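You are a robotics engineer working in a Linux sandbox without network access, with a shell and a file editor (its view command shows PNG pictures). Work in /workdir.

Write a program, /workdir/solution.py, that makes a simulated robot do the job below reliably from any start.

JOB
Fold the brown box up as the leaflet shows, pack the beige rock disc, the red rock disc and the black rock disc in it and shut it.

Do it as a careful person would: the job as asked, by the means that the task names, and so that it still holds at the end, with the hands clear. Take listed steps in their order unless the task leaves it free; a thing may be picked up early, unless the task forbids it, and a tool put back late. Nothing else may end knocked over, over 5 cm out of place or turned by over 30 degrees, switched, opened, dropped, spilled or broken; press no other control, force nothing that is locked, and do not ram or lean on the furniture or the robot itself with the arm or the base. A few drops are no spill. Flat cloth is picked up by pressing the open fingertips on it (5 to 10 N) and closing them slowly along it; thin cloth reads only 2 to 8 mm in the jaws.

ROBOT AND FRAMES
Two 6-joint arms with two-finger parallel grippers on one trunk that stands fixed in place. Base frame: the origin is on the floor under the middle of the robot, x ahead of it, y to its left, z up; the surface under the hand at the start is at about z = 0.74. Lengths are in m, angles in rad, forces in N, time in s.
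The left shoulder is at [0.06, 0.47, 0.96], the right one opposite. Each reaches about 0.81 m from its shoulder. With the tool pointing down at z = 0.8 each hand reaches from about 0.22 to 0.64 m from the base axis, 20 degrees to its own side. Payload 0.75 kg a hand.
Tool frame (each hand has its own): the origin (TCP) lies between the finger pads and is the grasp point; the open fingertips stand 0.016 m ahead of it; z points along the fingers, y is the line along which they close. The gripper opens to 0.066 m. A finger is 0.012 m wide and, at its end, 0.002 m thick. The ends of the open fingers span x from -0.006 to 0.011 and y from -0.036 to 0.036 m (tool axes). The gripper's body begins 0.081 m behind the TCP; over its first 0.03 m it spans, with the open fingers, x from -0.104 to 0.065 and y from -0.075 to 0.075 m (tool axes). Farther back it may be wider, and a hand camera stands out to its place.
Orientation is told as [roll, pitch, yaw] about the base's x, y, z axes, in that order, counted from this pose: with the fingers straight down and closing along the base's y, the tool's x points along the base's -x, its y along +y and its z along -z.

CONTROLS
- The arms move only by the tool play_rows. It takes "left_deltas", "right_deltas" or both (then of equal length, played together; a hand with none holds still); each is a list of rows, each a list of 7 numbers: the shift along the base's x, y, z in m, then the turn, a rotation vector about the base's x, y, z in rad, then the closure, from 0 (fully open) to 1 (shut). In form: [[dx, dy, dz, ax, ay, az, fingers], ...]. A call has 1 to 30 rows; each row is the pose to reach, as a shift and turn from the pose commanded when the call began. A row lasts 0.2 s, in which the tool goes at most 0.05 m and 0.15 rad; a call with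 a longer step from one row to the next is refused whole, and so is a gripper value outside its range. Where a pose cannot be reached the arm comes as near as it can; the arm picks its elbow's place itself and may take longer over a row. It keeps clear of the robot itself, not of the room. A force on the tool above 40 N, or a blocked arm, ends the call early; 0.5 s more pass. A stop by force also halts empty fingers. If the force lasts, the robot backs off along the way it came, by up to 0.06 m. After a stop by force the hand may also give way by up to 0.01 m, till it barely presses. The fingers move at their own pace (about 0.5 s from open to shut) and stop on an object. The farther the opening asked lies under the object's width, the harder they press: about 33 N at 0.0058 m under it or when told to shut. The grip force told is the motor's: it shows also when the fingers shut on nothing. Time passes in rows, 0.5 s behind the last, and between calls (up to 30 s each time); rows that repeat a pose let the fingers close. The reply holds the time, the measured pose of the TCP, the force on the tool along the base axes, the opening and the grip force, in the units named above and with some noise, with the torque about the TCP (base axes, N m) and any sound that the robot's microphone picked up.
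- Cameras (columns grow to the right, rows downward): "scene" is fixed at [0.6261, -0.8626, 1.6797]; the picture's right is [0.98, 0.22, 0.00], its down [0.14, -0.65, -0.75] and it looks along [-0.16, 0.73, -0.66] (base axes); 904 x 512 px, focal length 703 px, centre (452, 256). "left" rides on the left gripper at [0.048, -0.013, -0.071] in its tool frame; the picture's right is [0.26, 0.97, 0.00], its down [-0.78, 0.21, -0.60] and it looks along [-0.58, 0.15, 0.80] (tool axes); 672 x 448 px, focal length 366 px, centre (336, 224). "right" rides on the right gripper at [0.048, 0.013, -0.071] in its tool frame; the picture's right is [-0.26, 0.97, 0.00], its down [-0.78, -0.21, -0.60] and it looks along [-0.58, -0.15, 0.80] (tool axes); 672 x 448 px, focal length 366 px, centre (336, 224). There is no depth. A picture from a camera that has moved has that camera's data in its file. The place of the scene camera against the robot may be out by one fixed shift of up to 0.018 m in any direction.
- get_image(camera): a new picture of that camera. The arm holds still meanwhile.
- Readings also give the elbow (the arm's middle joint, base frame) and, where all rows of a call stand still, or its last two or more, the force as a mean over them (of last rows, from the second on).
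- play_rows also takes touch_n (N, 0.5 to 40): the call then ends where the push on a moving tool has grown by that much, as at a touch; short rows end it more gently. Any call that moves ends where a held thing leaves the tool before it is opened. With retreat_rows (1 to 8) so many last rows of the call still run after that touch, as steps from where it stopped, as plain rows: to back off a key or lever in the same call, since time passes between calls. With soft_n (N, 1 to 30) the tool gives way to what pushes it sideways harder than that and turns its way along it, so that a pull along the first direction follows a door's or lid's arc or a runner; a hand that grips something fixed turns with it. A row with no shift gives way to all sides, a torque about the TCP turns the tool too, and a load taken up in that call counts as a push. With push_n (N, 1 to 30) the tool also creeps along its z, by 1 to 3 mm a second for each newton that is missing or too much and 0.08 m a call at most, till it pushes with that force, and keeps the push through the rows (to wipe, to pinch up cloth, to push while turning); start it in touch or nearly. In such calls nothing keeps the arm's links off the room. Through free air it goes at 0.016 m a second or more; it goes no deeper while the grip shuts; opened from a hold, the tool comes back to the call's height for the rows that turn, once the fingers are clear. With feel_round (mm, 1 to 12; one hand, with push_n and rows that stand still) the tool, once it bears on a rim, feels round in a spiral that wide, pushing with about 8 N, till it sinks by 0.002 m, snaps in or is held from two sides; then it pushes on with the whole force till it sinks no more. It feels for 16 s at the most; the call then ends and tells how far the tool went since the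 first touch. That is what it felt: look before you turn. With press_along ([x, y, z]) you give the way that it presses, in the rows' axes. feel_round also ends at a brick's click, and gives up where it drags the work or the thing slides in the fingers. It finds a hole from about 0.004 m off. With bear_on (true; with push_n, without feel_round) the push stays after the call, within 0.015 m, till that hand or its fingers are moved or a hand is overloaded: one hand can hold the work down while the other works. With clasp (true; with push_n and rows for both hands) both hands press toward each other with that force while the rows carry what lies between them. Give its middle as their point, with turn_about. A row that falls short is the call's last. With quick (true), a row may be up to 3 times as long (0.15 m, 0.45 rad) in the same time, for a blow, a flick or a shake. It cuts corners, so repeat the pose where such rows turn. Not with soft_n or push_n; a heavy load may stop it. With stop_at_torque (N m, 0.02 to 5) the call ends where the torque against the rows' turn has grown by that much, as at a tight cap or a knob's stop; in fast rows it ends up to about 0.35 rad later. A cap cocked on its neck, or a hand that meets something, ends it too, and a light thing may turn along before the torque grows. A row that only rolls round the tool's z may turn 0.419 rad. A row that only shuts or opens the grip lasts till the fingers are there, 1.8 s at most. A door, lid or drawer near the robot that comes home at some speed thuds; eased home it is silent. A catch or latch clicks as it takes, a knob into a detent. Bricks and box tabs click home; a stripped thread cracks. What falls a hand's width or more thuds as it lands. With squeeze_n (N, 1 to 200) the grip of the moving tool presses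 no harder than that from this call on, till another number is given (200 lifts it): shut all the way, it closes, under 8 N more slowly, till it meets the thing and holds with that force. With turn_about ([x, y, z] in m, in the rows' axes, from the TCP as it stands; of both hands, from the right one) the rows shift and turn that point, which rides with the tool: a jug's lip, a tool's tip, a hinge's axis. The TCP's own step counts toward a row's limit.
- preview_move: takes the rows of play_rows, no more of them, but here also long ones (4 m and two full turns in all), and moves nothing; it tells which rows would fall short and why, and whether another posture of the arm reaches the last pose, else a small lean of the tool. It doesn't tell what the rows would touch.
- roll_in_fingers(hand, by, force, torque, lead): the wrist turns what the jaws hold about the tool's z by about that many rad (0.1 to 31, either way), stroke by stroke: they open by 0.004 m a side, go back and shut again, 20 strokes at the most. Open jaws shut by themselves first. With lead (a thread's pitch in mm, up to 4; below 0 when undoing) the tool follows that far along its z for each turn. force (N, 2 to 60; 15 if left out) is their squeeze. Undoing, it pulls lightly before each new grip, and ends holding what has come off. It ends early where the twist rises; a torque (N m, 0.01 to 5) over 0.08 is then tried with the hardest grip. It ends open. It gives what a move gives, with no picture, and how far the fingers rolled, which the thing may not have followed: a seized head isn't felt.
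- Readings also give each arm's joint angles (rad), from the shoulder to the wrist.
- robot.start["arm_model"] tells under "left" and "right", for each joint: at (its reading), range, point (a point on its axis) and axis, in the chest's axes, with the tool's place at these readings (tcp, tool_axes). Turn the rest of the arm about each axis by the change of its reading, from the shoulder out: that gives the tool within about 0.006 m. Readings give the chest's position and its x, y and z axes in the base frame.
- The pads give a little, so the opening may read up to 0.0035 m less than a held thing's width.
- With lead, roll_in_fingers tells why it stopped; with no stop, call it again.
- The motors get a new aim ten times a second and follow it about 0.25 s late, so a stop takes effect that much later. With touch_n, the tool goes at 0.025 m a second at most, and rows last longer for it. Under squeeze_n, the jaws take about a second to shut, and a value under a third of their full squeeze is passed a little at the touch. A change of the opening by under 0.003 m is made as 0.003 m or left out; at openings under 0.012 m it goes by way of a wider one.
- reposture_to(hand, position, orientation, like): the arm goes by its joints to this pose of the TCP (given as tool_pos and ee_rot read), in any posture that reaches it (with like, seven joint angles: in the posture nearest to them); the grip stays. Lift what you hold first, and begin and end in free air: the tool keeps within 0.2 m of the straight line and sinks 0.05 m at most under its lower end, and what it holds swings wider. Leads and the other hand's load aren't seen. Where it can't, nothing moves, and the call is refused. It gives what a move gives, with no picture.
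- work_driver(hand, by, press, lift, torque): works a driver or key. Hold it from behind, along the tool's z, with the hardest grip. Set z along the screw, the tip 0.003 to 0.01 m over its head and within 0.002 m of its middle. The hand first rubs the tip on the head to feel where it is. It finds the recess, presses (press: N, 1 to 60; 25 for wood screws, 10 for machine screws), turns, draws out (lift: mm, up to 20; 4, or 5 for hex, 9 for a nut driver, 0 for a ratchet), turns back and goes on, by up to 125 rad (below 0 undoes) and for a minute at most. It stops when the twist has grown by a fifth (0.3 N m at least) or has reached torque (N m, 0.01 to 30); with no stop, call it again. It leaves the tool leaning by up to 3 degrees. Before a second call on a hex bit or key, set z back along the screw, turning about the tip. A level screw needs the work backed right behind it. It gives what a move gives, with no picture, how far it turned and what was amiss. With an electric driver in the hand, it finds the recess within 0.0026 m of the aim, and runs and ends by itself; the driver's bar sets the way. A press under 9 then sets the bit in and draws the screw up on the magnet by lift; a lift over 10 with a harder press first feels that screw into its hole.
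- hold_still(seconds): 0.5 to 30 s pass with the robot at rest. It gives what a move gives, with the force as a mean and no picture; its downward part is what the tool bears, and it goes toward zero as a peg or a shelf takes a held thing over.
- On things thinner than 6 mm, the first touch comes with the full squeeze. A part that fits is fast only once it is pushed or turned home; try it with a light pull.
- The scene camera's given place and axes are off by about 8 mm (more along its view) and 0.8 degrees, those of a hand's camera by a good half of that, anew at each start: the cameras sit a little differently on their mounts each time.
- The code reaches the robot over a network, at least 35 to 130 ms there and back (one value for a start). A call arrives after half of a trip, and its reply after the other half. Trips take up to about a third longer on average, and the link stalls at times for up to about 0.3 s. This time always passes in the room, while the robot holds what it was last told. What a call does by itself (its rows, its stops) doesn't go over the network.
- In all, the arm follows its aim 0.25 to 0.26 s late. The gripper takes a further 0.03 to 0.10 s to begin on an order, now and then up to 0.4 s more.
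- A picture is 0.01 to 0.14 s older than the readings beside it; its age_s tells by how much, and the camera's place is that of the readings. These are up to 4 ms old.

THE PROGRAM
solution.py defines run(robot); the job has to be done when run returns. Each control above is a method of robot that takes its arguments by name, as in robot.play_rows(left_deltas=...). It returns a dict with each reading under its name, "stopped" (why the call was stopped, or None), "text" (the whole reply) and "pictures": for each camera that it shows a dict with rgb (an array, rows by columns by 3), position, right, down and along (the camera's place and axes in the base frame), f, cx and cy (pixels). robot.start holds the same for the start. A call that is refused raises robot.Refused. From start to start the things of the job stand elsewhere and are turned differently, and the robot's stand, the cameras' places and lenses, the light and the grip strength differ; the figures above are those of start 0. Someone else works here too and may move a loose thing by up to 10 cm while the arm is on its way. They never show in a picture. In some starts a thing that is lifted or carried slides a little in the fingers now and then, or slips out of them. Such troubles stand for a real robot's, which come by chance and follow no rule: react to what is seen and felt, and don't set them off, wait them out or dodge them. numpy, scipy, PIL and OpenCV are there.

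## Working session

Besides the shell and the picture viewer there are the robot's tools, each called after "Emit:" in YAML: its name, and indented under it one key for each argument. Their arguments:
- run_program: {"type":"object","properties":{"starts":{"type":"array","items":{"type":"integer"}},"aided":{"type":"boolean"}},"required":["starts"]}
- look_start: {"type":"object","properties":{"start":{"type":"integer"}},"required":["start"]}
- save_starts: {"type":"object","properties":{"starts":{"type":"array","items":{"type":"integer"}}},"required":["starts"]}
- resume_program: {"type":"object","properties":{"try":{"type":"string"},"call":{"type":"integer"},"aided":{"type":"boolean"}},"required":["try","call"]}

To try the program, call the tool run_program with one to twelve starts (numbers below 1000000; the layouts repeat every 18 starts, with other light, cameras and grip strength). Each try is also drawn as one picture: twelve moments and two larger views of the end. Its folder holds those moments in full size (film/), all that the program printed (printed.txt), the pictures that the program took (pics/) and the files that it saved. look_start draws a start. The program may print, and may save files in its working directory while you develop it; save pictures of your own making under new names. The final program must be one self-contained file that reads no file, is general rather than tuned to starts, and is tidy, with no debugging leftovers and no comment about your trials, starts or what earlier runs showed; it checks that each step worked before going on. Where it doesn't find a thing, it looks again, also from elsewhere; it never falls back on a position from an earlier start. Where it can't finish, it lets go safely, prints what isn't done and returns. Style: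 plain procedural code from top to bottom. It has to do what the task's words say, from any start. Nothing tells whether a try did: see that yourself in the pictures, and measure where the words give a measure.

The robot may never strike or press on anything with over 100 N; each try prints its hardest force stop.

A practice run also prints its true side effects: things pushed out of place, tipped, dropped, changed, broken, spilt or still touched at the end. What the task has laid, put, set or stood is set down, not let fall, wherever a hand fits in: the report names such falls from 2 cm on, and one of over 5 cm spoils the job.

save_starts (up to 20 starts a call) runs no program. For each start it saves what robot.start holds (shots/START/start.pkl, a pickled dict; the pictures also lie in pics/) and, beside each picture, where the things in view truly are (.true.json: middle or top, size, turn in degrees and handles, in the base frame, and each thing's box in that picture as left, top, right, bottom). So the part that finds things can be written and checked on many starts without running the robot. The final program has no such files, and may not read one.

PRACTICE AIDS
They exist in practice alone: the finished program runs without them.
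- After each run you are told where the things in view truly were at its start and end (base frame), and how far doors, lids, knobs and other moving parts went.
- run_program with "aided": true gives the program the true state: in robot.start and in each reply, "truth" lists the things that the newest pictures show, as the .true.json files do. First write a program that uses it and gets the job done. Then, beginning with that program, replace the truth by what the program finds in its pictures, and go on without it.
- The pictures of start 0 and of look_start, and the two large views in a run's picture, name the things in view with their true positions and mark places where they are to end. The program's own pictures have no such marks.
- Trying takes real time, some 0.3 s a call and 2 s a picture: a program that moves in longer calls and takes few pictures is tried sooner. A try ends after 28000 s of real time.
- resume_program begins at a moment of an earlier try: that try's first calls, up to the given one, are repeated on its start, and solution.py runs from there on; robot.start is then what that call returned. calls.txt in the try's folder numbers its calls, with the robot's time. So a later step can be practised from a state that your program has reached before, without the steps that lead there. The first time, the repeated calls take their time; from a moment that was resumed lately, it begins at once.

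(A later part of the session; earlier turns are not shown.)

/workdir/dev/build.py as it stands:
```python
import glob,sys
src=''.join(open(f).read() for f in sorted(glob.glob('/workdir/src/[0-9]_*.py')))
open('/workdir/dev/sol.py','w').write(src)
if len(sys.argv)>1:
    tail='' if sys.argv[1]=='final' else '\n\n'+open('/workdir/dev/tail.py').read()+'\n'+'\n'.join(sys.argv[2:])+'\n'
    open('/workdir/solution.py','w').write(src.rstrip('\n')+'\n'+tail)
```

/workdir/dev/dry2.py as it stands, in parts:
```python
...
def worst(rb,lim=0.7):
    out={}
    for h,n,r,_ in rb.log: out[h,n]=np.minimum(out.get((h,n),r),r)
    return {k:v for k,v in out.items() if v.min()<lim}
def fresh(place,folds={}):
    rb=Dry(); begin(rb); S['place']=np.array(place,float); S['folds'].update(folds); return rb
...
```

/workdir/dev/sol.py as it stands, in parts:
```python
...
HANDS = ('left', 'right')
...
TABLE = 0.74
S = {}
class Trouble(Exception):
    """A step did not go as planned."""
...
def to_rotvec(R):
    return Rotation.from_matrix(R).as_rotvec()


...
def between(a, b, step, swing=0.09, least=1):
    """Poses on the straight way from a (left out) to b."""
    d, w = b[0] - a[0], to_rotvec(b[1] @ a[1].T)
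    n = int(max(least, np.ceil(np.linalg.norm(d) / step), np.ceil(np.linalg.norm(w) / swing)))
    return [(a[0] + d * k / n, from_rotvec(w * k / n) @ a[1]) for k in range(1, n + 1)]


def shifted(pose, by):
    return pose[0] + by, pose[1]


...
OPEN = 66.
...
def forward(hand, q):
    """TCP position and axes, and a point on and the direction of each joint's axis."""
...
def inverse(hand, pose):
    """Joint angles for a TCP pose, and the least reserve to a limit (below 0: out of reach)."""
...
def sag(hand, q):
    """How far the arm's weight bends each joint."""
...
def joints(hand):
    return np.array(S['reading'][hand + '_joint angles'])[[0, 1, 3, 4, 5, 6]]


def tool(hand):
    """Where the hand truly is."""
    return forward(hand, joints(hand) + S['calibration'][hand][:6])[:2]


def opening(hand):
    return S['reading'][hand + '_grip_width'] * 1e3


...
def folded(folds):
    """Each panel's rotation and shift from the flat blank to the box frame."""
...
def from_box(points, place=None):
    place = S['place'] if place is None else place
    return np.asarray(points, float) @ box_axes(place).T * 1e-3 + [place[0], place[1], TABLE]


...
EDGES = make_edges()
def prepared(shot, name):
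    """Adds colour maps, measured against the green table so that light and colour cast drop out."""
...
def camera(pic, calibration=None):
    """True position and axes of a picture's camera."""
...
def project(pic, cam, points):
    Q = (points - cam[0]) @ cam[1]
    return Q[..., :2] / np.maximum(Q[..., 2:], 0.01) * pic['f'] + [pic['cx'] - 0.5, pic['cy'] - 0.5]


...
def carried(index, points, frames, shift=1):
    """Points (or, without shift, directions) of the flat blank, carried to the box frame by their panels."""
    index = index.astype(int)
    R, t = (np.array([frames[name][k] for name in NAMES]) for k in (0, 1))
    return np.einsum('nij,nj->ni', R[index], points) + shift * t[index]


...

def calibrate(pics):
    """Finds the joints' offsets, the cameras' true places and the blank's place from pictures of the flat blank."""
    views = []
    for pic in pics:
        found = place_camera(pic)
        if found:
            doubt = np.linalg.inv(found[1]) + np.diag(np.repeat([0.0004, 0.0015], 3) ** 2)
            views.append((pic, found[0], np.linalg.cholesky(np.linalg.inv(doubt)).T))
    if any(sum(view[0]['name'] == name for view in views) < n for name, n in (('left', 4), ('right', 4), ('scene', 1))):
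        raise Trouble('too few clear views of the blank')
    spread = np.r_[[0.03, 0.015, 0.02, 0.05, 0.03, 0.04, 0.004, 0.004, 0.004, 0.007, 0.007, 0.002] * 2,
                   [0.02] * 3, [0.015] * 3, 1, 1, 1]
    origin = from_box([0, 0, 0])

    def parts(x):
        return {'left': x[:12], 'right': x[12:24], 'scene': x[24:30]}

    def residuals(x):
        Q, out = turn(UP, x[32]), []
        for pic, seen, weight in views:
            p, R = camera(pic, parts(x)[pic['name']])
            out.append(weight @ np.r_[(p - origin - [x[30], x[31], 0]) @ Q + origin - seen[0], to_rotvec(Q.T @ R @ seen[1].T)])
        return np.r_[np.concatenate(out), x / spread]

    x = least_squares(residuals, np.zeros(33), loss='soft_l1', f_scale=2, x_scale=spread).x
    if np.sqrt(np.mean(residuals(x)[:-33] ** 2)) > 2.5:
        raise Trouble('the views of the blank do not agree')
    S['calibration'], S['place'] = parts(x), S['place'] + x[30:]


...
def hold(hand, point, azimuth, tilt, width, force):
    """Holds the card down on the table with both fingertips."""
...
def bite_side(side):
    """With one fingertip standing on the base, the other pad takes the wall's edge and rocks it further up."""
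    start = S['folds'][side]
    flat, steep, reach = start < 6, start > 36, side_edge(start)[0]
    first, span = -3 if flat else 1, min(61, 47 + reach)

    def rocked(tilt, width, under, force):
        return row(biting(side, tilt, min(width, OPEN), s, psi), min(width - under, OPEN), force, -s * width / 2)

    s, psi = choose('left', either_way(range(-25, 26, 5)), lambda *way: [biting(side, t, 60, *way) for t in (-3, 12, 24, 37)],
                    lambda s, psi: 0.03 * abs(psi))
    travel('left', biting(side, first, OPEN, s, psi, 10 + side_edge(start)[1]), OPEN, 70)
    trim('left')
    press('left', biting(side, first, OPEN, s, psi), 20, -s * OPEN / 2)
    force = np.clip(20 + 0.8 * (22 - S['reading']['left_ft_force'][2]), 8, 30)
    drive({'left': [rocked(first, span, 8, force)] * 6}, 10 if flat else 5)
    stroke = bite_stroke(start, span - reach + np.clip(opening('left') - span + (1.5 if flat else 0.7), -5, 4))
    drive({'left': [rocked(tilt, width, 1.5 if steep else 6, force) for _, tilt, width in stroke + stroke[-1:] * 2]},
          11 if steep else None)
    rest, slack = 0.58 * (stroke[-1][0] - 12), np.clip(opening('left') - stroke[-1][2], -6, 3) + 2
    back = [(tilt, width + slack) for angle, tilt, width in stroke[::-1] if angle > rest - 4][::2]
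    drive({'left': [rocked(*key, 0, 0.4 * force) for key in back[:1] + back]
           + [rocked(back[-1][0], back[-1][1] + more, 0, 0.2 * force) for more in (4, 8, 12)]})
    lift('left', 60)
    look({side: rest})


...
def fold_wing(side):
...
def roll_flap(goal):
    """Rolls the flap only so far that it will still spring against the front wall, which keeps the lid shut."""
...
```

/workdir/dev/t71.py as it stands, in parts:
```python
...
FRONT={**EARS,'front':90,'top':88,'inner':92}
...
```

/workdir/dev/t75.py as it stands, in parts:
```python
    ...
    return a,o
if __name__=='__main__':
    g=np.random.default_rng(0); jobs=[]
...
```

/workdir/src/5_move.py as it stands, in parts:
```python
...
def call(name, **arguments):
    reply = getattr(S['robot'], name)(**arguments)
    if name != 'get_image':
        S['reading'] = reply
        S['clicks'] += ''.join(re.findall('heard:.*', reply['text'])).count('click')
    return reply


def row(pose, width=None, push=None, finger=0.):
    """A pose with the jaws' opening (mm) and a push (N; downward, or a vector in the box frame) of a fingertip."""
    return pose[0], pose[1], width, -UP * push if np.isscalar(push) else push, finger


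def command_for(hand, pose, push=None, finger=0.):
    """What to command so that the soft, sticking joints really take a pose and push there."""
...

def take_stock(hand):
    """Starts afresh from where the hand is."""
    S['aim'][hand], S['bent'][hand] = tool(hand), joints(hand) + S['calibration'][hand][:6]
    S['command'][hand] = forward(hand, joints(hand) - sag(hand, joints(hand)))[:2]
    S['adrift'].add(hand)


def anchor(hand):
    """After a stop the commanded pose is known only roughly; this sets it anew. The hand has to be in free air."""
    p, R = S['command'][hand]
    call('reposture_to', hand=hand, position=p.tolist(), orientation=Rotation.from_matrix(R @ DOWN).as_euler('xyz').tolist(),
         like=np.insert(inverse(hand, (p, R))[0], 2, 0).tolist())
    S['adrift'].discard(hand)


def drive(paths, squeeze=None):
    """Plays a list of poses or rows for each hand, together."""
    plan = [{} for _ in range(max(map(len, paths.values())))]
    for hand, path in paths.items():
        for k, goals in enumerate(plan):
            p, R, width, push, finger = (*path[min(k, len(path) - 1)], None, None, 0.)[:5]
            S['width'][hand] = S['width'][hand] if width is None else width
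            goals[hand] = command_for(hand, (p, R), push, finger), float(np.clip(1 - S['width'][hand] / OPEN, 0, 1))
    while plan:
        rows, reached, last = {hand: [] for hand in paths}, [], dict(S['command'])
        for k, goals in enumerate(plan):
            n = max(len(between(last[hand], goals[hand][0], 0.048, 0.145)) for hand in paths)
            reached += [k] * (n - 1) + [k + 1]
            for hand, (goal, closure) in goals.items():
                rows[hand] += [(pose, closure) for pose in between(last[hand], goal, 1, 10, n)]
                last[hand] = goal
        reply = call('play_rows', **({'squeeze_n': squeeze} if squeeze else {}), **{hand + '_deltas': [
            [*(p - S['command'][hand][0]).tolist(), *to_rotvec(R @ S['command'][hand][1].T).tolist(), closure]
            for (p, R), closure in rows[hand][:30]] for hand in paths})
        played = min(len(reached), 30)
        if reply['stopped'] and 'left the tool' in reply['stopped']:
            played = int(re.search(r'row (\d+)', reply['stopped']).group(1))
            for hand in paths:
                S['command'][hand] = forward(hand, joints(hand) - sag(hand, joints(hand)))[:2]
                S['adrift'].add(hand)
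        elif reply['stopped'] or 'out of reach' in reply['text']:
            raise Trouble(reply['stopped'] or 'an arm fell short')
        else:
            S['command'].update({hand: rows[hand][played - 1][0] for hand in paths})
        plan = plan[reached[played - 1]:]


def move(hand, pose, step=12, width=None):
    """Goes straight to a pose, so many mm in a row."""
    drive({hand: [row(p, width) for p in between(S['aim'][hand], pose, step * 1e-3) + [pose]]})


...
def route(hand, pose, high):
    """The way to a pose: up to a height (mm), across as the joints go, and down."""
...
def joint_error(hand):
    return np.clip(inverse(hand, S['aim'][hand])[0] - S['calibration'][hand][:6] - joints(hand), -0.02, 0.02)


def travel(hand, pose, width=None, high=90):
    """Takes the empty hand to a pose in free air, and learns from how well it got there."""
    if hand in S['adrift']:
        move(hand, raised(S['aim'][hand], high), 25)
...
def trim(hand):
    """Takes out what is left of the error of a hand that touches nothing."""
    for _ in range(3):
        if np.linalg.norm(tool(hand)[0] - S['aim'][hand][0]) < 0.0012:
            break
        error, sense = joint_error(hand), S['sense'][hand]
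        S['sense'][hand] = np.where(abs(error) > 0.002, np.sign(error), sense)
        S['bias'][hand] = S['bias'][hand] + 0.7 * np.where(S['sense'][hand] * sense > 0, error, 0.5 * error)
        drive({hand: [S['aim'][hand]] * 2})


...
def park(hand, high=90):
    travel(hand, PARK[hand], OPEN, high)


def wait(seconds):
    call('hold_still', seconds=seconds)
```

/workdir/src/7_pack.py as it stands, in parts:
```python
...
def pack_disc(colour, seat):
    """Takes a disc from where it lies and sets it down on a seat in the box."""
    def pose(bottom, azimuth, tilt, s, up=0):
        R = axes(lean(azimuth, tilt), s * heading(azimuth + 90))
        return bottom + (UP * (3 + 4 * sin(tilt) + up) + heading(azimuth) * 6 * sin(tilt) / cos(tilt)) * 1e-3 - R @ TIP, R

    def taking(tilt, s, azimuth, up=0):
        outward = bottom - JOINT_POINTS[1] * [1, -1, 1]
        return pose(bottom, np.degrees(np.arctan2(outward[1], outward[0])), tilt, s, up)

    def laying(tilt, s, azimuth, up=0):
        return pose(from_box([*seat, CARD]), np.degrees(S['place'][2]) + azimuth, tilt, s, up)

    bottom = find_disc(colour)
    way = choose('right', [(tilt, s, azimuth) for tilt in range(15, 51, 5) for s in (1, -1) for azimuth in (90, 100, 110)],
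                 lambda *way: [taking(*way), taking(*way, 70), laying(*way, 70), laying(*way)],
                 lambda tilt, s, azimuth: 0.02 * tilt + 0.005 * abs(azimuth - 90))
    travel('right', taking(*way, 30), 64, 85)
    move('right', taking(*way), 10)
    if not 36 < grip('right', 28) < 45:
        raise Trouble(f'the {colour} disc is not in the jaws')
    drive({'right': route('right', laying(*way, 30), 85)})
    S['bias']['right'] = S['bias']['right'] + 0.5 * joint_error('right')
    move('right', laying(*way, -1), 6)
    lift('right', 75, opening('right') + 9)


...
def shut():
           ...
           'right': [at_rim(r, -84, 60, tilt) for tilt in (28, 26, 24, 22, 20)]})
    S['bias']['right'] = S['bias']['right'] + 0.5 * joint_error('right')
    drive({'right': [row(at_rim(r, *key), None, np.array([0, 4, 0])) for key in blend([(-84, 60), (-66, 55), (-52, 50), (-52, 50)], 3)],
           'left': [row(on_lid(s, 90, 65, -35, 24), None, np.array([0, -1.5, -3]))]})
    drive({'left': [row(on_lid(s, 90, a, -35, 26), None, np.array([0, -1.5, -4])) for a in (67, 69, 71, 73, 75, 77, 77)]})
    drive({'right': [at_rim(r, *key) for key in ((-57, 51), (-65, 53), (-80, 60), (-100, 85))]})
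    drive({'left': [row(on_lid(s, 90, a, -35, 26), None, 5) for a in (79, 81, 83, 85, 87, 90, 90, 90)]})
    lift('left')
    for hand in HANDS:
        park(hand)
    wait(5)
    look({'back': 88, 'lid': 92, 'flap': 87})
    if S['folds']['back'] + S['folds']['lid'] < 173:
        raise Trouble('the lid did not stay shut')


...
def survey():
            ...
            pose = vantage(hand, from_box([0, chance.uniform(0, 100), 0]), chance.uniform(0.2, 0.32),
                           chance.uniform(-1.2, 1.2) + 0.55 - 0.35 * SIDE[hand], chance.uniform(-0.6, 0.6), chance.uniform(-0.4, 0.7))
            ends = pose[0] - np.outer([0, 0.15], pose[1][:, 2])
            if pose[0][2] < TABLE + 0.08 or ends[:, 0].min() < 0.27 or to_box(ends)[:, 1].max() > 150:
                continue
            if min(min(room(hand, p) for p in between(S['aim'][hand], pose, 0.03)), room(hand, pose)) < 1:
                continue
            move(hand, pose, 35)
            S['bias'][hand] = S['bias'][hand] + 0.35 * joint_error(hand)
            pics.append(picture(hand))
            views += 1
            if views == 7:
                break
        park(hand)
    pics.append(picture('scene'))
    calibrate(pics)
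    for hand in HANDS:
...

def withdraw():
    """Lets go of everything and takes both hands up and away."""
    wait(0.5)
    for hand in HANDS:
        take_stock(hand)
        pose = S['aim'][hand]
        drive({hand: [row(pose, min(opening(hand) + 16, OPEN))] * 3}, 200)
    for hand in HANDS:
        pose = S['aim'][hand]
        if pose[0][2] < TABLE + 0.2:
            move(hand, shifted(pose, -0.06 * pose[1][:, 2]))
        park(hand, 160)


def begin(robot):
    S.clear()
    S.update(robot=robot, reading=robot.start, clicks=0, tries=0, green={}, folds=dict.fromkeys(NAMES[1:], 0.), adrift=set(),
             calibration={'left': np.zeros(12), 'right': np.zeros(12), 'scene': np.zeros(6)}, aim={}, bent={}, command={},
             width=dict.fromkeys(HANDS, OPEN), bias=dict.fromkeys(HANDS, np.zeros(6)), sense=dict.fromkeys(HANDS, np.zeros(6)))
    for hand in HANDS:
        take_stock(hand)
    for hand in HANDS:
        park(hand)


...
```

View /workdir/runs/080_start17/film.png

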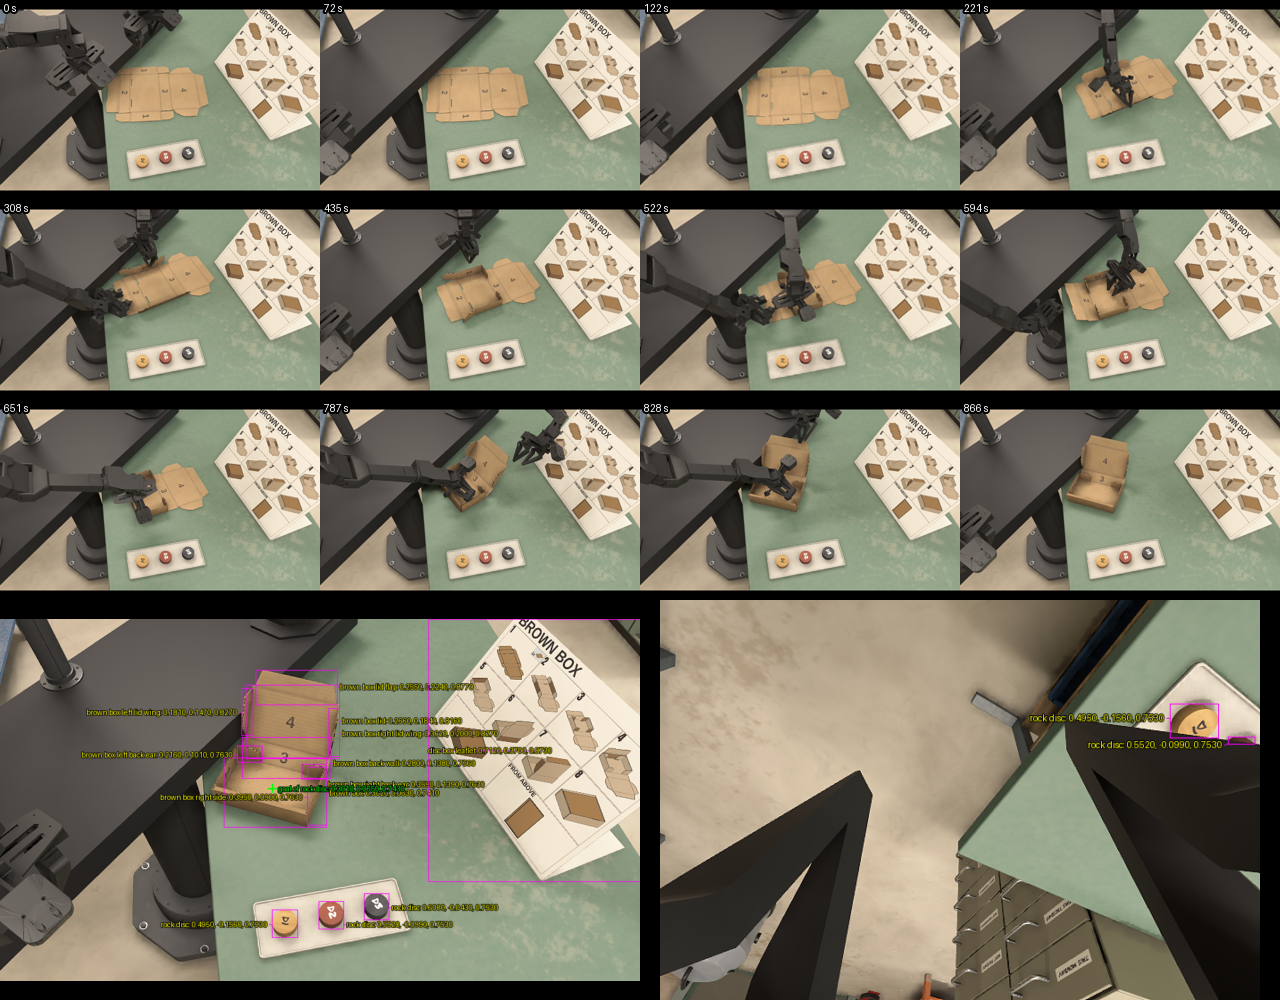

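```bash
cd /workdir && sed -n 50,71p dev/ops.py && python3 - <<'E'
import re
p='/workdir/src/5_move.py'; s=open(p).read()
s=s.replace('''def take_stock(hand):
    """Starts afresh from where the hand is."""
    S['aim'][hand], S['bent'][hand] = tool(hand), joints(hand) + S['calibration'][hand][:6]
    S['command'][hand] = forward(hand, joints(hand) - sag(hand, joints(hand)))[:2]
    S['adrift'].add(hand)
''','''def take_stock(hand):
    """Plans on from where the hand is."""
    S['aim'][hand], S['bent'][hand] = tool(hand), joints(hand) + S['calibration'][hand][:6]


def lose_commands():
    """Any stop sets the commanded poses of both hands to where they are."""
    for hand in HANDS:
        S['command'][hand] = forward(hand, joints(hand) - sag(hand, joints(hand)))[:2]
        S['adrift'].add(hand)


def closure(hand):
    return float(np.clip(1 - S['width'][hand] / OPEN, 0, 1))
''')
a=s.index('def drive('); b=s.index('def move(')
s=s[:a]+'''def drive(paths, squeeze=None):
    """Plays a list of poses or rows for each hand, together."""
    plan, options = [{} for _ in range(max(map(len, paths.values())))], {'squeeze_n': squeeze} if squeeze else {}
    for hand, path in paths.items():
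        for k, goals in enumerate(plan):
            p, R, width, push, finger = (*path[min(k, len(path) - 1)], None, None, 0.)[:5]
            S['width'][hand] = S['width'][hand] if width is None else width
            goals[hand] = command_for(hand, (p, R), push, finger), closure(hand)
    while plan:
        rows, reached, last = {hand: [] for hand in plan[0]}, [], dict(S['command'])
        for k, goals in enumerate(plan):
            n = max(len(between(last[hand], goals[hand][0], 0.048, 0.145)) for hand in rows)
            reached += [k] * (n - 1) + [k + 1]
            for hand, (goal, fingers) in goals.items():
                rows[hand] += [(pose, fingers) for pose in between(last[hand], goal, 1, 10, n)]
                last[hand] = goal
        reply = call('play_rows', **options, **{hand + '_deltas': [
            [*(p - S['command'][hand][0]).tolist(), *to_rotvec(R @ S['command'][hand][1].T).tolist(), fingers]
            for (p, R), fingers in rows[hand][:30]] for hand in rows})
        options, played = {}, min(len(reached), 30)
        if reply['stopped']:
            kept = {hand: (S['command'][hand], closure(hand)) for hand in HANDS}
            lose_commands()
            if 'left the tool' not in reply['stopped']:
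                raise Trouble(reply['stopped'])
            played = int(re.search(r'row (\\d+)', reply['stopped']).group(1))
            plan = [{**kept, **goals} for goals in plan[reached[played - 1]:] or plan[-1:] * 2]
        elif 'out of reach' in reply['text']:
            lose_commands()
            raise Trouble('an arm fell short')
        else:
            S['command'].update({hand: rows[hand][played - 1][0] for hand in rows})
            plan = plan[reached[played - 1]:]


'''+s[b:]
s=s.replace('''    return np.clip(inverse(hand, S['aim'][hand])[0] - S['calibration'][hand][:6] - joints(hand), -0.02, 0.02)
''','''    return np.clip(inverse(hand, S['aim'][hand])[0] - S['calibration'][hand][:6] - joints(hand), -0.02, 0.02)


def learn(hand, error):
    S['bias'][hand] = np.clip(S['bias'][hand] + error, -0.018, 0.018)
''')
s=s.replace('''        anchor(hand)
    drive({hand: [row(p, width if k > 2 else None) for k, p in enumerate(route(hand, pose, high))]}, 200)
    S['bias'][hand] = S['bias'][hand] + 0.5 * joint_error(hand)
''','''        anchor(hand)
    learn(hand, -0.3 * S['bias'][hand])
    drive({hand: [row(p, width if k > 2 else None) for k, p in enumerate(route(hand, pose, high))]}, 200)
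    learn(hand, 0.5 * joint_error(hand))
''')
s=s.replace('''        S['bias'][hand] = S['bias'][hand] + 0.7 * np.where(S['sense'][hand] * sense > 0, error, 0.5 * error)
''','''        learn(hand, 0.7 * np.where(S['sense'][hand] * sense > 0, error, 0.5 * error))
''')
open(p,'w').write(s)
p='/workdir/src/7_pack.py'; s=open(p).read()
s=s.replace("S['bias']['right'] = S['bias']['right'] + 0.5 * joint_error('right')","learn('right', 0.5 * joint_error('right'))")
s=s.replace("S['bias'][hand] = S['bias'][hand] + 0.35 * joint_error(hand)","learn(hand, 0.35 * joint_error(hand))")
a=s.index('def withdraw('); b=s.index('def begin(')
s=s[:a]+'''def withdraw():
    """Lets go of everything and takes both hands up and away."""
    wait(0.5)
    for hand in HANDS:
        take_stock(hand)
        holding = S['reading'][hand + '_finger_force'] > 2
        drive({hand: [row(S['aim'][hand], min(opening(hand) + 16 * holding, OPEN))] * 3}, 200)
    for hand in HANDS:
        pose = S['aim'][hand]
        if pose[0][2] < TABLE + 0.2:
            move(hand, shifted(pose, -0.06 * pose[1][:, 2]))
        park(hand, 160)


'''+s[b:]
s=s.replace('''    for hand in HANDS:
        take_stock(hand)
    for hand in HANDS:
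        park(hand)
''','''    lose_commands()
    for hand in HANDS:
        take_stock(hand)
    for hand in HANDS:
        park(hand)
''')
open(p,'w').write(s)
E
grep -n "out of reach" runs/*/printed.txt | head -5
```

```text
def pinch(h,name,th0,goal,N=20,hold=2,H1=10):
    c=CREASE[name]; L=c[2]; flat=th0<6; a=min(0.061-edge_of(L,th0)[0],L+0.004,0.040 if name=='inner' else 1); t0=-3. if flat else 1.
    P=lambda t,w,z=TH,s=1,psi=0:plane_pose(c,-a-0.001,z,t,-(w/2+(0.002 if t>0 else 0.001)),s,psi)
    s,psi=best(h,[(s,psi) for s in (1,-1) for psi in range(-25,26,5)],lambda s,psi:[P(t,0.06,TH,s,psi) for t in (-3,12,24,31,37)],lambda o:0.03*abs(o[1]))
    z0=TH+0.003*abs(np.sin(np.radians(psi)))
    Q=lambda t,w,z=z0:P(t,w,z,s,psi); y=lambda w:-s*w/2
    travel(h,Q(t0,OPEN,0.012+L*np.sin(np.radians(th0))),0,0.07); learn(h); trim(h)
    F=np.array([0,0,-N]); T=Q(t0,OPEN); w0=a+edge_of(L,th0)[0]
    drive({h:[Step(t) for t in between(S['aim'][h],T,0.004)]+[Step(T,0,F*k,y(OPEN)) for k in (0.3,0.6,1,1)]})
    got=S['last'][h+'_ft_force'][2]; F=F*np.clip(1+0.8*(22-got)/N,0.4,1.5)
    drive({h:[Step(Q(t0,w0),1-(w0-0.008)/OPEN,F,y(w0))]*6},squeeze_n=H1 if flat else 5)
    dw=np.clip(width(h)-w0+(0.0015 if flat else 0.0007),-0.005,0.004); path=thin(pinch_path(L,a+dw,th0,goal)); through=path[-1,0]>100
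    print(name,'from',th0,'a %.1f%+.1f'%(a*1e3,dw*1e3),'s',s,'psi',psi,'N',got,'end',path[-1])
    row=lambda th,t,w,under,k=1:Step(Q(t,min(w,OPEN)),1-min(w-under,OPEN)/OPEN,F*k,y(w))
    if through: drive({h:[row(*p,0.001) for p in path]+[row(*path[-1],0.002)]*hold},squeeze_n=11)
    else: drive({h:[row(*p,0.006) for p in path]+[row(*path[-1],0.006)]*hold},squeeze_n=H1 if flat else 5)
    rep(h,'top',c,s,'scene')
    rest=0.6*(path[-1,0]-12); back=[p for p in path[::-1] if p[0]>rest-4][::2]
    dw=np.clip(width(h)-path[-1,2],-0.006,0.003)+0.002; t,w=back[-1][1:]
    drive({h:[Step(S['aim'][h],None,F*0.4,y(path[-1,2]))]*2+[row(th,t,w+dw,0,0.4) for th,t,w in back]+[row(0,t,w+dw+k*0.004,0,0.2) for k in (1,2,3)]})
    p,R=S['aim'][h]; move(h,(p+UP*0.05,R),step=0.015); st=angles(); print('   rest',st)
    return st
runs/018_start17/printed.txt:20:  >> None ["left hand out of reach, approached as far as the arm can: row 7 (row 7: the arm would meet the robot's body; short by 0.008 m and 0.017 rad)"]
runs/021_start17/printed.txt:7:  >> None ["left hand out of reach, approached as far as the arm can: row 7 (row 7: the arm would meet the robot's body; short by 0.008 m and 0.105 rad)"]
runs/021_start17/printed.txt:8:  >> None ["left hand out of reach, approached as far as the arm can: row 2 (row 2: the arm would meet the robot's body; short by 0.005 m and 0.0 rad)"]
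runs/021_start17/printed.txt:9:  >> None ["left hand out of reach, approached as far as the arm can: row 1 (row 1: the arm would meet the robot's body; short by 0.016 m and 0.035 rad)"]
runs/021_start17/printed.txt:10:  >> None ["left hand out of reach, approached as far as the arm can: row 1 (row 1: the arm would meet the robot's body; short by 0.008 m and 0.017 rad)"]
```

```bash
cd /workdir && python3 - <<'E'
p='/workdir/src/6_fold.py'; s=open(p).read()
s=s.replace('''    drive({'left': [rocked(*key, 0, 0.4 * force) for key in back[:1] + back]
''','''    drive({'left': [rocked(*stroke[-1][1:], under, 0.4 * force)] * 2 + [rocked(*key, 0, 0.4 * force) for key in back]
''')
s=s.replace('''    drive({'left': [rocked(tilt, width, 1.5 if steep else 6, force) for _, tilt, width in stroke + stroke[-1:] * 2]},
          11 if steep else None)
''','''    under = 1.5 if steep else 6
    drive({'left': [rocked(tilt, width, under, force) for _, tilt, width in stroke + stroke[-1:] * 2]}, 11 if steep else None)
''')
open(p,'w').write(s)
E
python3 dev/build.py
cat > dev/lk.py <<'E'
import sys,pickle,time,copy; sys.path.insert(0,'/workdir/dev')
import sol; from sol import *
np.set_printoptions(precision=1,suppress=True,linewidth=220)
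import glob
def load(run):
    return pickle.load(open(glob.glob('/workdir/runs/%s*/looks.pkl'%run)[0],'rb'))
def restore(L):
    S.clear(); S.update(copy.deepcopy(L['state']))
def pics_of(L):
    return [prepared(dict(s,rgb=cv2.imdecode(s['png'],1)),s['name']) for s in L['shots']]
def overlay(pic,place,folds,color=(255,255,0),im=None,k=1):
    im=cv2.resize(pic['rgb'],None,fx=k,fy=k,interpolation=cv2.INTER_CUBIC) if im is None else im
    fr=folded(folds); cam=camera(pic)
    P=project(pic,cam,from_box(carried(EDGES[:,0],EDGES[:,1:4],fr),place))
    for p in P:
        if np.abs(p).max()<3000: cv2.circle(im,tuple(np.round((p+0.5)*k-0.5).astype(int).tolist()),0 if k<2 else 1,color,-1)
    return im
def crop(pic,im,place,k=1,size=(330,260)):
    if pic['name']!='scene': return cv2.resize(im,(int(size[1]*k*1.5),size[1]*k),interpolation=cv2.INTER_AREA)
    c=project(pic,camera(pic),from_box([0,45,20],place))*k; w,h=size[0]*k,size[1]*k
    return cv2.getRectSubPix(im,(w,h),(round(c[0])+0.5,round(c[1])+0.5))
def sheet(rows,name):
    W=max(sum(i.shape[1] for i in r) for r in rows)
    cv2.imwrite('/workdir/'+name,np.vstack([np.pad(np.hstack(r),((0,0),(0,W-sum(i.shape[1] for i in r)),(0,0))) for r in rows])[...,::-1])
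if __name__=='__main__':
    Ls=load(sys.argv[1]); ns=[int(a) for a in sys.argv[2:]]; tiles=[]
    for L in Ls:
        if L['by']=='calibrate' or L['n'] not in ns: continue
        restore(L); folds={**S['folds'],**L['folds']}; place=S['place'] if L['place'] is None else L['place']
        for pic in pics_of(L):
            t=crop(pic,pic['rgb'].copy(),place); cv2.putText(t,str(L['n']),(3,15),0,0.5,(255,255,0)); tiles.append(t)
    sheet([tiles[i:i+4] for i in range(0,len(tiles),4)],'v.png')
E
python3 dev/lk.py 080 51 83 123 144 158 167 179 196 256 264
```

```text
(no output)
```

View /workdir/v.png

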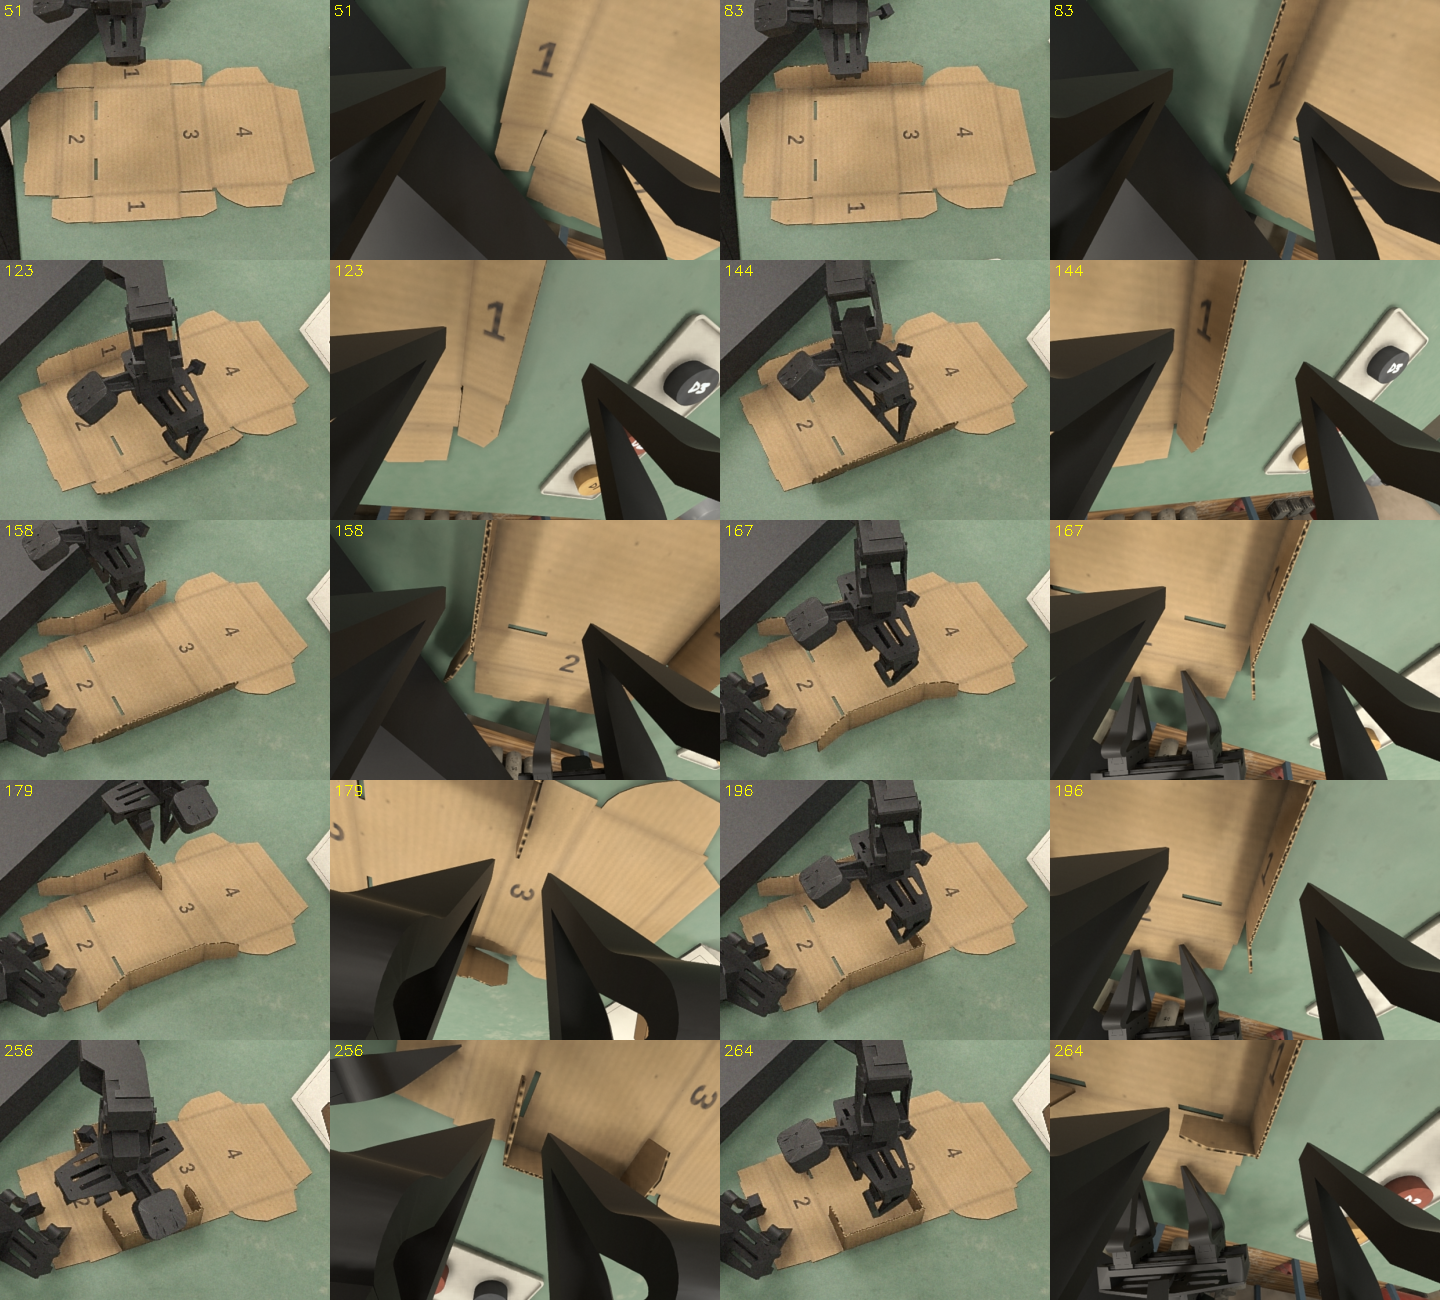

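```bash
cd /workdir && python3 dev/lk.py 080 273 283 292 305 315 343 351 355 375 421
```

```text
(no output)
```

View /workdir/v.png

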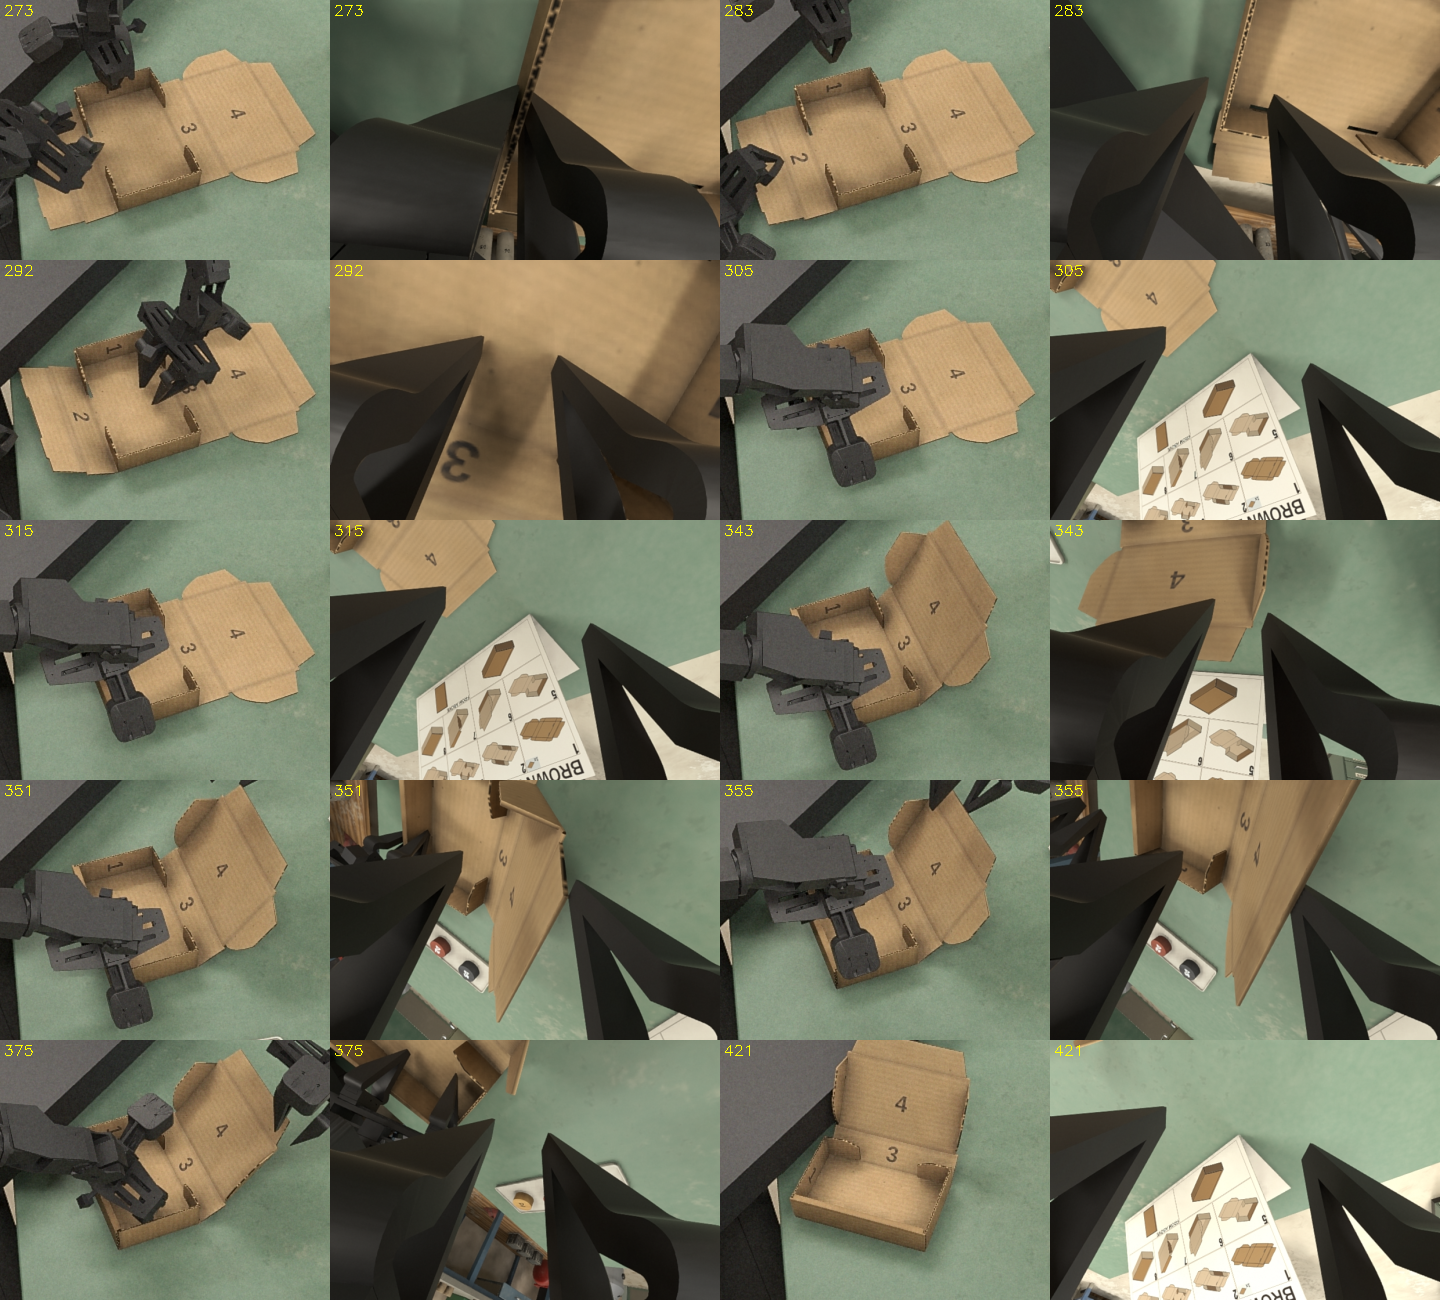

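```bash
cd /workdir && cat dev/t75.py; cat dev/t74.py | head -60; python3 - <<'E'
import pickle,numpy as np
R=pickle.load(open('/workdir/dev/regions2.pkl','rb'))
print(len(R),R[0],R[500],R[-1])
L=pickle.load(open('/workdir/dev/lay.pkl','rb'))
for k in range(18): print(k,{a:np.round(b,3).tolist() for a,b in L[k].items()} if k<2 else np.round(np.array(L[k]['box'])*[1,1,57.3],3))
E
```

```text
from t72 import *
def two(a):
    n,x,y,w=a
    if n=='ears': return one(a)
    o={}
    for m in {'front':('front','tip'),'lid':('lid','shut')}[n]: o.update({m+':'+k:v for k,v in one((m,x,y,w))[1].items()})
    return a,o
if __name__=='__main__':
    g=np.random.default_rng(0); jobs=[]
    for n,N,lo,hi in (('ears',450,(0.35,0.10,-42),(0.42,0.24,-15)),('front',600,(0.29,0.04,-48),(0.40,0.14,-20)),('lid',600,(0.285,0.06,-46),(0.36,0.18,-18))):
        jobs+=[(n,*g.uniform(lo,hi)) for _ in range(N)]
    pickle.dump([two(j) for j in jobs],open('regions2.pkl','wb'))
from t71 import *
F={**FRONT,'back':40,'lid':23,'left wing':86}
for H in (((30,8),115,31),((15,18),115,28),((30,0),115,31),((35,0),115,33),((35,5),125,33),((40,0),125,30),((40,10),125,35),((30,0),100,31)):
  for p in ((0.315,0.108,-35),(0.32,0.12,-26)):
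    rb=fresh((p[0],p[1],np.radians(p[2])),F); rb.log=[]; hold('right',*H,64,20); fold_wing('right'); roll_flap(130)
    P=to_box(on_hand(S['aim']['right'],HULL)); 
    near=P[(P[:,2]<47)]
    print(H,p,{k[1].split('/')[0]:v for k,v in worst(rb,1.0).items()},'minY',near[:,1].min().round(),'maxX',near[:,0].max().round())
1650 (('ears', np.float64(0.3945873181125018), np.float64(0.13777013992694184), np.float64(-40.89371485372274)), {'travel': np.float64(0.7186929425497628), 'hold': np.float64(0.9273218109860941), 'crease_side': np.float64(1.6028098914591558), 'roll_ear': np.float64(1.1218170836597727), 'tuck_ear': np.float64(1.0962339532120466), 'biteL': np.float64(2.7846757057768876), 'biteR': np.float64(0.5011120515983885)}) (('front', np.float64(0.2952819165759694), np.float64(0.10563378068365956), np.float64(-47.66721047918282)), {'front:travel': np.float64(-4.934949614914333), 'front:carry': np.float64(1.1822554123193292), 'front:raise_front': np.float64(-5.910200443115634), 'front:hold': np.float64(4.212847017034538), 'front:roll_front': np.float64(-5.910200443115634), 'front:click_front': np.float64(1.7574189795533859), 'front:fold_front': np.float64(1.4729985437021735), 'tip:travel': np.float64(5.66658871351076), 'tip:take_front': np.float64(5.464406670697819), 'tip:raise_lid': np.float64(0.14794424656795407), 'tip:roll_wing': np.float64(2.0093904389933175), 'tip:tuck_wing': np.float64(5.323713517344768)}) (('lid', np.float64(0.29692078242526004), np.float64(0.06585673345690579), np.float64(-20.532879558149613)), {'lid:travel': np.float64(3.5172116327478493), 'lid:hold': np.float64(3.389331687394805), 'lid:take_wing': np.float64(3.32057385884182), 'lid:roll_wing': np.float64(1.718498490952125), 'lid:tuck_wing': np.float64(2.5764116481026362), 'lid:roll_flap': np.float64(-0.028856487925144614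), 'shut:travel': np.float64(0.6037689209058793), 'shut:shut': np.float64(0.4350507509938025)})Traceback (most recent call last):
  File "<stdin>", line 5, in <module>
    return _wrapfunc(a, 'round', decimals=decimals, out=out)
    return _wrapit(obj, method, *args, **kwds)
    result = getattr(arr, method)(*args, **kwds)
TypeError: unsupported operand type(s) for *: 'dict' and 'float'
```

```bash
cd /workdir && cat > dev/t76.py <<'E'
import sys,pickle; sys.path.insert(0,'/workdir/dev')
from sol import *
np.set_printoptions(precision=1,suppress=True,linewidth=220)
R=pickle.load(open('/workdir/dev/regions2.pkl','rb')); M=pickle.load(open('/workdir/dev/maps.pkl','rb')); L=pickle.load(open('/workdir/dev/lay.pkl','rb'))
print(L[0]); print([ (m.shape,m.dtype) for m in M[0]])
from scipy.optimize import minimize
K=np.array([1e3,1e3,2.6]); planes={}
for st in ('ears','front','lid'):
    D=[(np.array(a[1:]),o) for a,o in R if a[0]==st]; X=np.array([d[0] for d in D])*K
    for op in D[0][1]:
        if 'travel' in op or op=='biteL': continue
        v=np.array([d[1].get(op,9) for d in D]); lim=0.3 if 'flap' in op or 'shut' in op or 'bite' in op else 0.4
        y=np.where(v>lim,1,-1)
        if (y<0).sum()<4: continue
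        c=X.mean(0)
        # up to two planes
        def f(w,n):
            s=np.min([(X-c)@w[4*i:4*i+3]+w[4*i+3] for i in range(n)],0); return np.logaddexp(0,-y*s).sum()+0.05*sum((w[4*i:4*i+3]**2).sum() for i in range(n))
        best=None
        for n in (1,2):
            rs=min((minimize(f,np.random.default_rng(k).normal(size=4*n)*0.3,args=(n,)) for k in range(1 if n==1 else 8)),key=lambda r:r.fun)
            if best is None or rs.fun<best[0].fun-12: best=(rs,n)
        w,n=best[0].x,best[1]; s=np.min([(X-c)@w[4*i:4*i+3]+w[4*i+3] for i in range(n)],0)
        for i in range(n):
            a=w[4*i:4*i+4]/np.linalg.norm(w[4*i:4*i+3]); planes.setdefault(st,[]).append((op,a[:3],a[3]-a[:3]@c))
            print(st,op,'bad',(y<0).sum(),'wrong',(s*y<0).sum(),np.round(a[:3],2).tolist(),round(a[3],1),'at',c/K*[1e3,1e3,1])
pickle.dump(planes,open('/workdir/dev/planes.pkl','wb'))
E
python3 dev/t76.py
```

```text
{'box': array([ 0.3,  0.2, -0.8]), 'discs': [[0.455, -0.065, 0.753], [0.496, -0.134, 0.753], [0.537, -0.202, 0.753]], 'tray': {'name': 'disc tray', 'centre': [0.496, -0.134, 0.744], 'size': [0.1, 0.26, 0.008], 'yaw': -149.0, 'tilt': 0, 'foot_top_z': [0.74, 0.748], 'box': [416, 315, 522, 447]}, 'leaf': None}
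[((225, 300), dtype('float32')), ((225, 300), dtype('float32')), ((225, 300, 3), dtype('float32'))]
ears hold bad 29 wrong 3 [0.35, 0.06, 0.93] 38.9 at [385.9 171.6 -28.8]
ears hold bad 29 wrong 3 [0.12, -0.23, 0.96] 37.5 at [385.9 171.6 -28.8]
ears roll_ear bad 125 wrong 15 [-0.66, 0.74, -0.15] 31.6 at [385.9 171.6 -28.8]
ears roll_ear bad 125 wrong 15 [1.0, -0.05, 0.06] 30.8 at [385.9 171.6 -28.8]
ears tuck_ear bad 4 wrong 0 [-0.72, 0.69, -0.05] 65.4 at [385.9 171.6 -28.8]
ears biteR bad 41 wrong 2 [-0.71, 0.53, 0.46] 38.2 at [385.9 171.6 -28.8]
front front:raise_front bad 180 wrong 0 [0.23, -0.05, 0.97] 23.3 at [342.9  89.  -33.9]
front front:raise_front bad 180 wrong 0 [0.53, -0.01, 0.85] 17.3 at [342.9  89.  -33.9]
front front:roll_front bad 396 wrong 5 [0.53, -0.03, 0.85] 14.0 at [342.9  89.  -33.9]
front front:roll_front bad 396 wrong 5 [-0.47, -0.59, -0.66] 10.5 at [342.9  89.  -33.9]
front front:click_front bad 161 wrong 6 [-0.47, -0.58, -0.67] 16.7 at [342.9  89.  -33.9]
front front:fold_front bad 145 wrong 7 [-0.48, -0.57, -0.66] 19.1 at [342.9  89.  -33.9]
front tip:take_front bad 143 wrong 4 [-0.48, -0.57, -0.66] 19.4 at [342.9  89.  -33.9]
front tip:raise_lid bad 166 wrong 25 [-0.48, -0.57, -0.66] 19.4 at [342.9  89.  -33.9]
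front tip:raise_lid bad 166 wrong 25 [0.81, 0.31, -0.49] 60.9 at [342.9  89.  -33.9]
lid lid:hold bad 161 wrong 5 [-0.42, -0.85, -0.31] 23.5 at [323.7 118.1 -31.9]
lid lid:take_wing bad 146 wrong 3 [-0.54, 0.28, 0.8] 15.7 at [323.7 118.1 -31.9]
lid lid:roll_wing bad 88 wrong 8 [-0.54, 0.31, 0.79] 23.4 at [323.7 118.1 -31.9]
lid lid:tuck_wing bad 10 wrong 0 [-0.36, 0.16, 0.92] 41.6 at [323.7 118.1 -31.9]
lid lid:roll_flap bad 450 wrong 71 [0.45, 0.82, 0.35] -15.6 at [323.7 118.1 -31.9]
lid lid:roll_flap bad 450 wrong 71 [-0.4, -0.9, -0.16] 55.0 at [323.7 118.1 -31.9]
lid shut:shut bad 20 wrong 20 [0.78, 0.62, -0.07] 54.2 at [323.7 118.1 -31.9]
```

```bash
cd /workdir && cat dev/t72.py; cat > dev/t77.py <<'E'
from t71 import *
F={**FRONT,'back':36,'lid':18,'left wing':86}
import sol
for p in ((0.315,0.108,-35),(0.315,0.115,-33),(0.315,0.13,-33),(0.30,0.13,-35),(0.32,0.12,-26),(0.30,0.10,-35),(0.33,0.12,-30)):
    rb=fresh((p[0],p[1],np.radians(p[2])),F); rb.log=[]; hold('right',(30,4),112,31,64,20); fold_wing('right'); roll_flap(130)
    print(p,{k[1].split('/')[0]:v for k,v in worst(rb,1.0).items()})
E
cd dev; python3 t77.py
```

```text
from t71 import *
from multiprocessing import Pool
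def ears(place):
    out={}
    rb=fresh(place); rb.log=[]
    for side in HANDS: bite_side(side)
    S['folds'].update(left=74,right=74); hold_blank()
    for side in HANDS: crease_side(side,15)
    for end in ('back','front'):
        for side in HANDS: roll_ear(side,end); tuck_ear(side,end,166)
    return rb
def summ(rb):
    out={}
    for h,n,r,_ in rb.log:
        n=n.split('/')[0]
        if n in('park',): continue
        out[n]=min(out.get(n,9),r.min() if n!='shut' else r[:4].min())
    return out
def one(a):
    n,x,y,w=a; p=np.array([x,y,np.radians(w)])
    rb=ears(p) if n=='ears' else stage(n,p)
    if n=='ears':
        o=summ(rb); bl=[r.min() for h,k,r,_ in rb.log if k.startswith('bite_side')]; o['biteL']=min(bl[:len(bl)//2]); o['biteR']=min(bl[len(bl)//2:]); o.pop('bite_side'); return a,o
    return a,summ(rb)
if __name__=='__main__':
    jobs=[('ears',x,y,w) for w in (-50,-42,-34,-26,-18) for x in np.arange(0.345,0.41,0.012) for y in np.arange(0.09,0.24,0.02)]
    jobs+=[(n,x,y,w) for n in('front','tip','lid','shut') for w in (-50,-42,-34,-26,-18) for x in np.arange(0.295,0.40,0.015) for y in np.arange(0.05,0.22,0.02)]
    with Pool(2) as P: R=P.map(one,jobs,8)
    pickle.dump(R,open('regions.pkl','wb'))
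(0.315, 0.108, -35) {'travel': array([ 0.26,  9.32,  6.98, 35.08,  5.21]), 'roll_flap': array([10.19,  2.19,  4.91, 10.42,  0.57])}
(0.315, 0.115, -33) {'roll_flap': array([10.36,  2.1 ,  4.96, 10.01,  0.57])}
(0.315, 0.13, -33) {'roll_flap': array([10.68,  1.98,  4.84, 10.01,  0.57])}
(0.3, 0.13, -35) {'roll_flap': array([10.9 ,  1.88,  4.77,  9.17,  0.57])}
(0.32, 0.12, -26) {'roll_flap': array([10.42,  1.88,  5.27,  9.  ,  0.57])}
(0.3, 0.1, -35) {'roll_flap': array([10.26,  2.13,  5.02,  9.17,  0.57])}
(0.33, 0.12, -30) {'roll_flap': array([10.23,  2.13,  5.04, 10.64,  0.57])}
```

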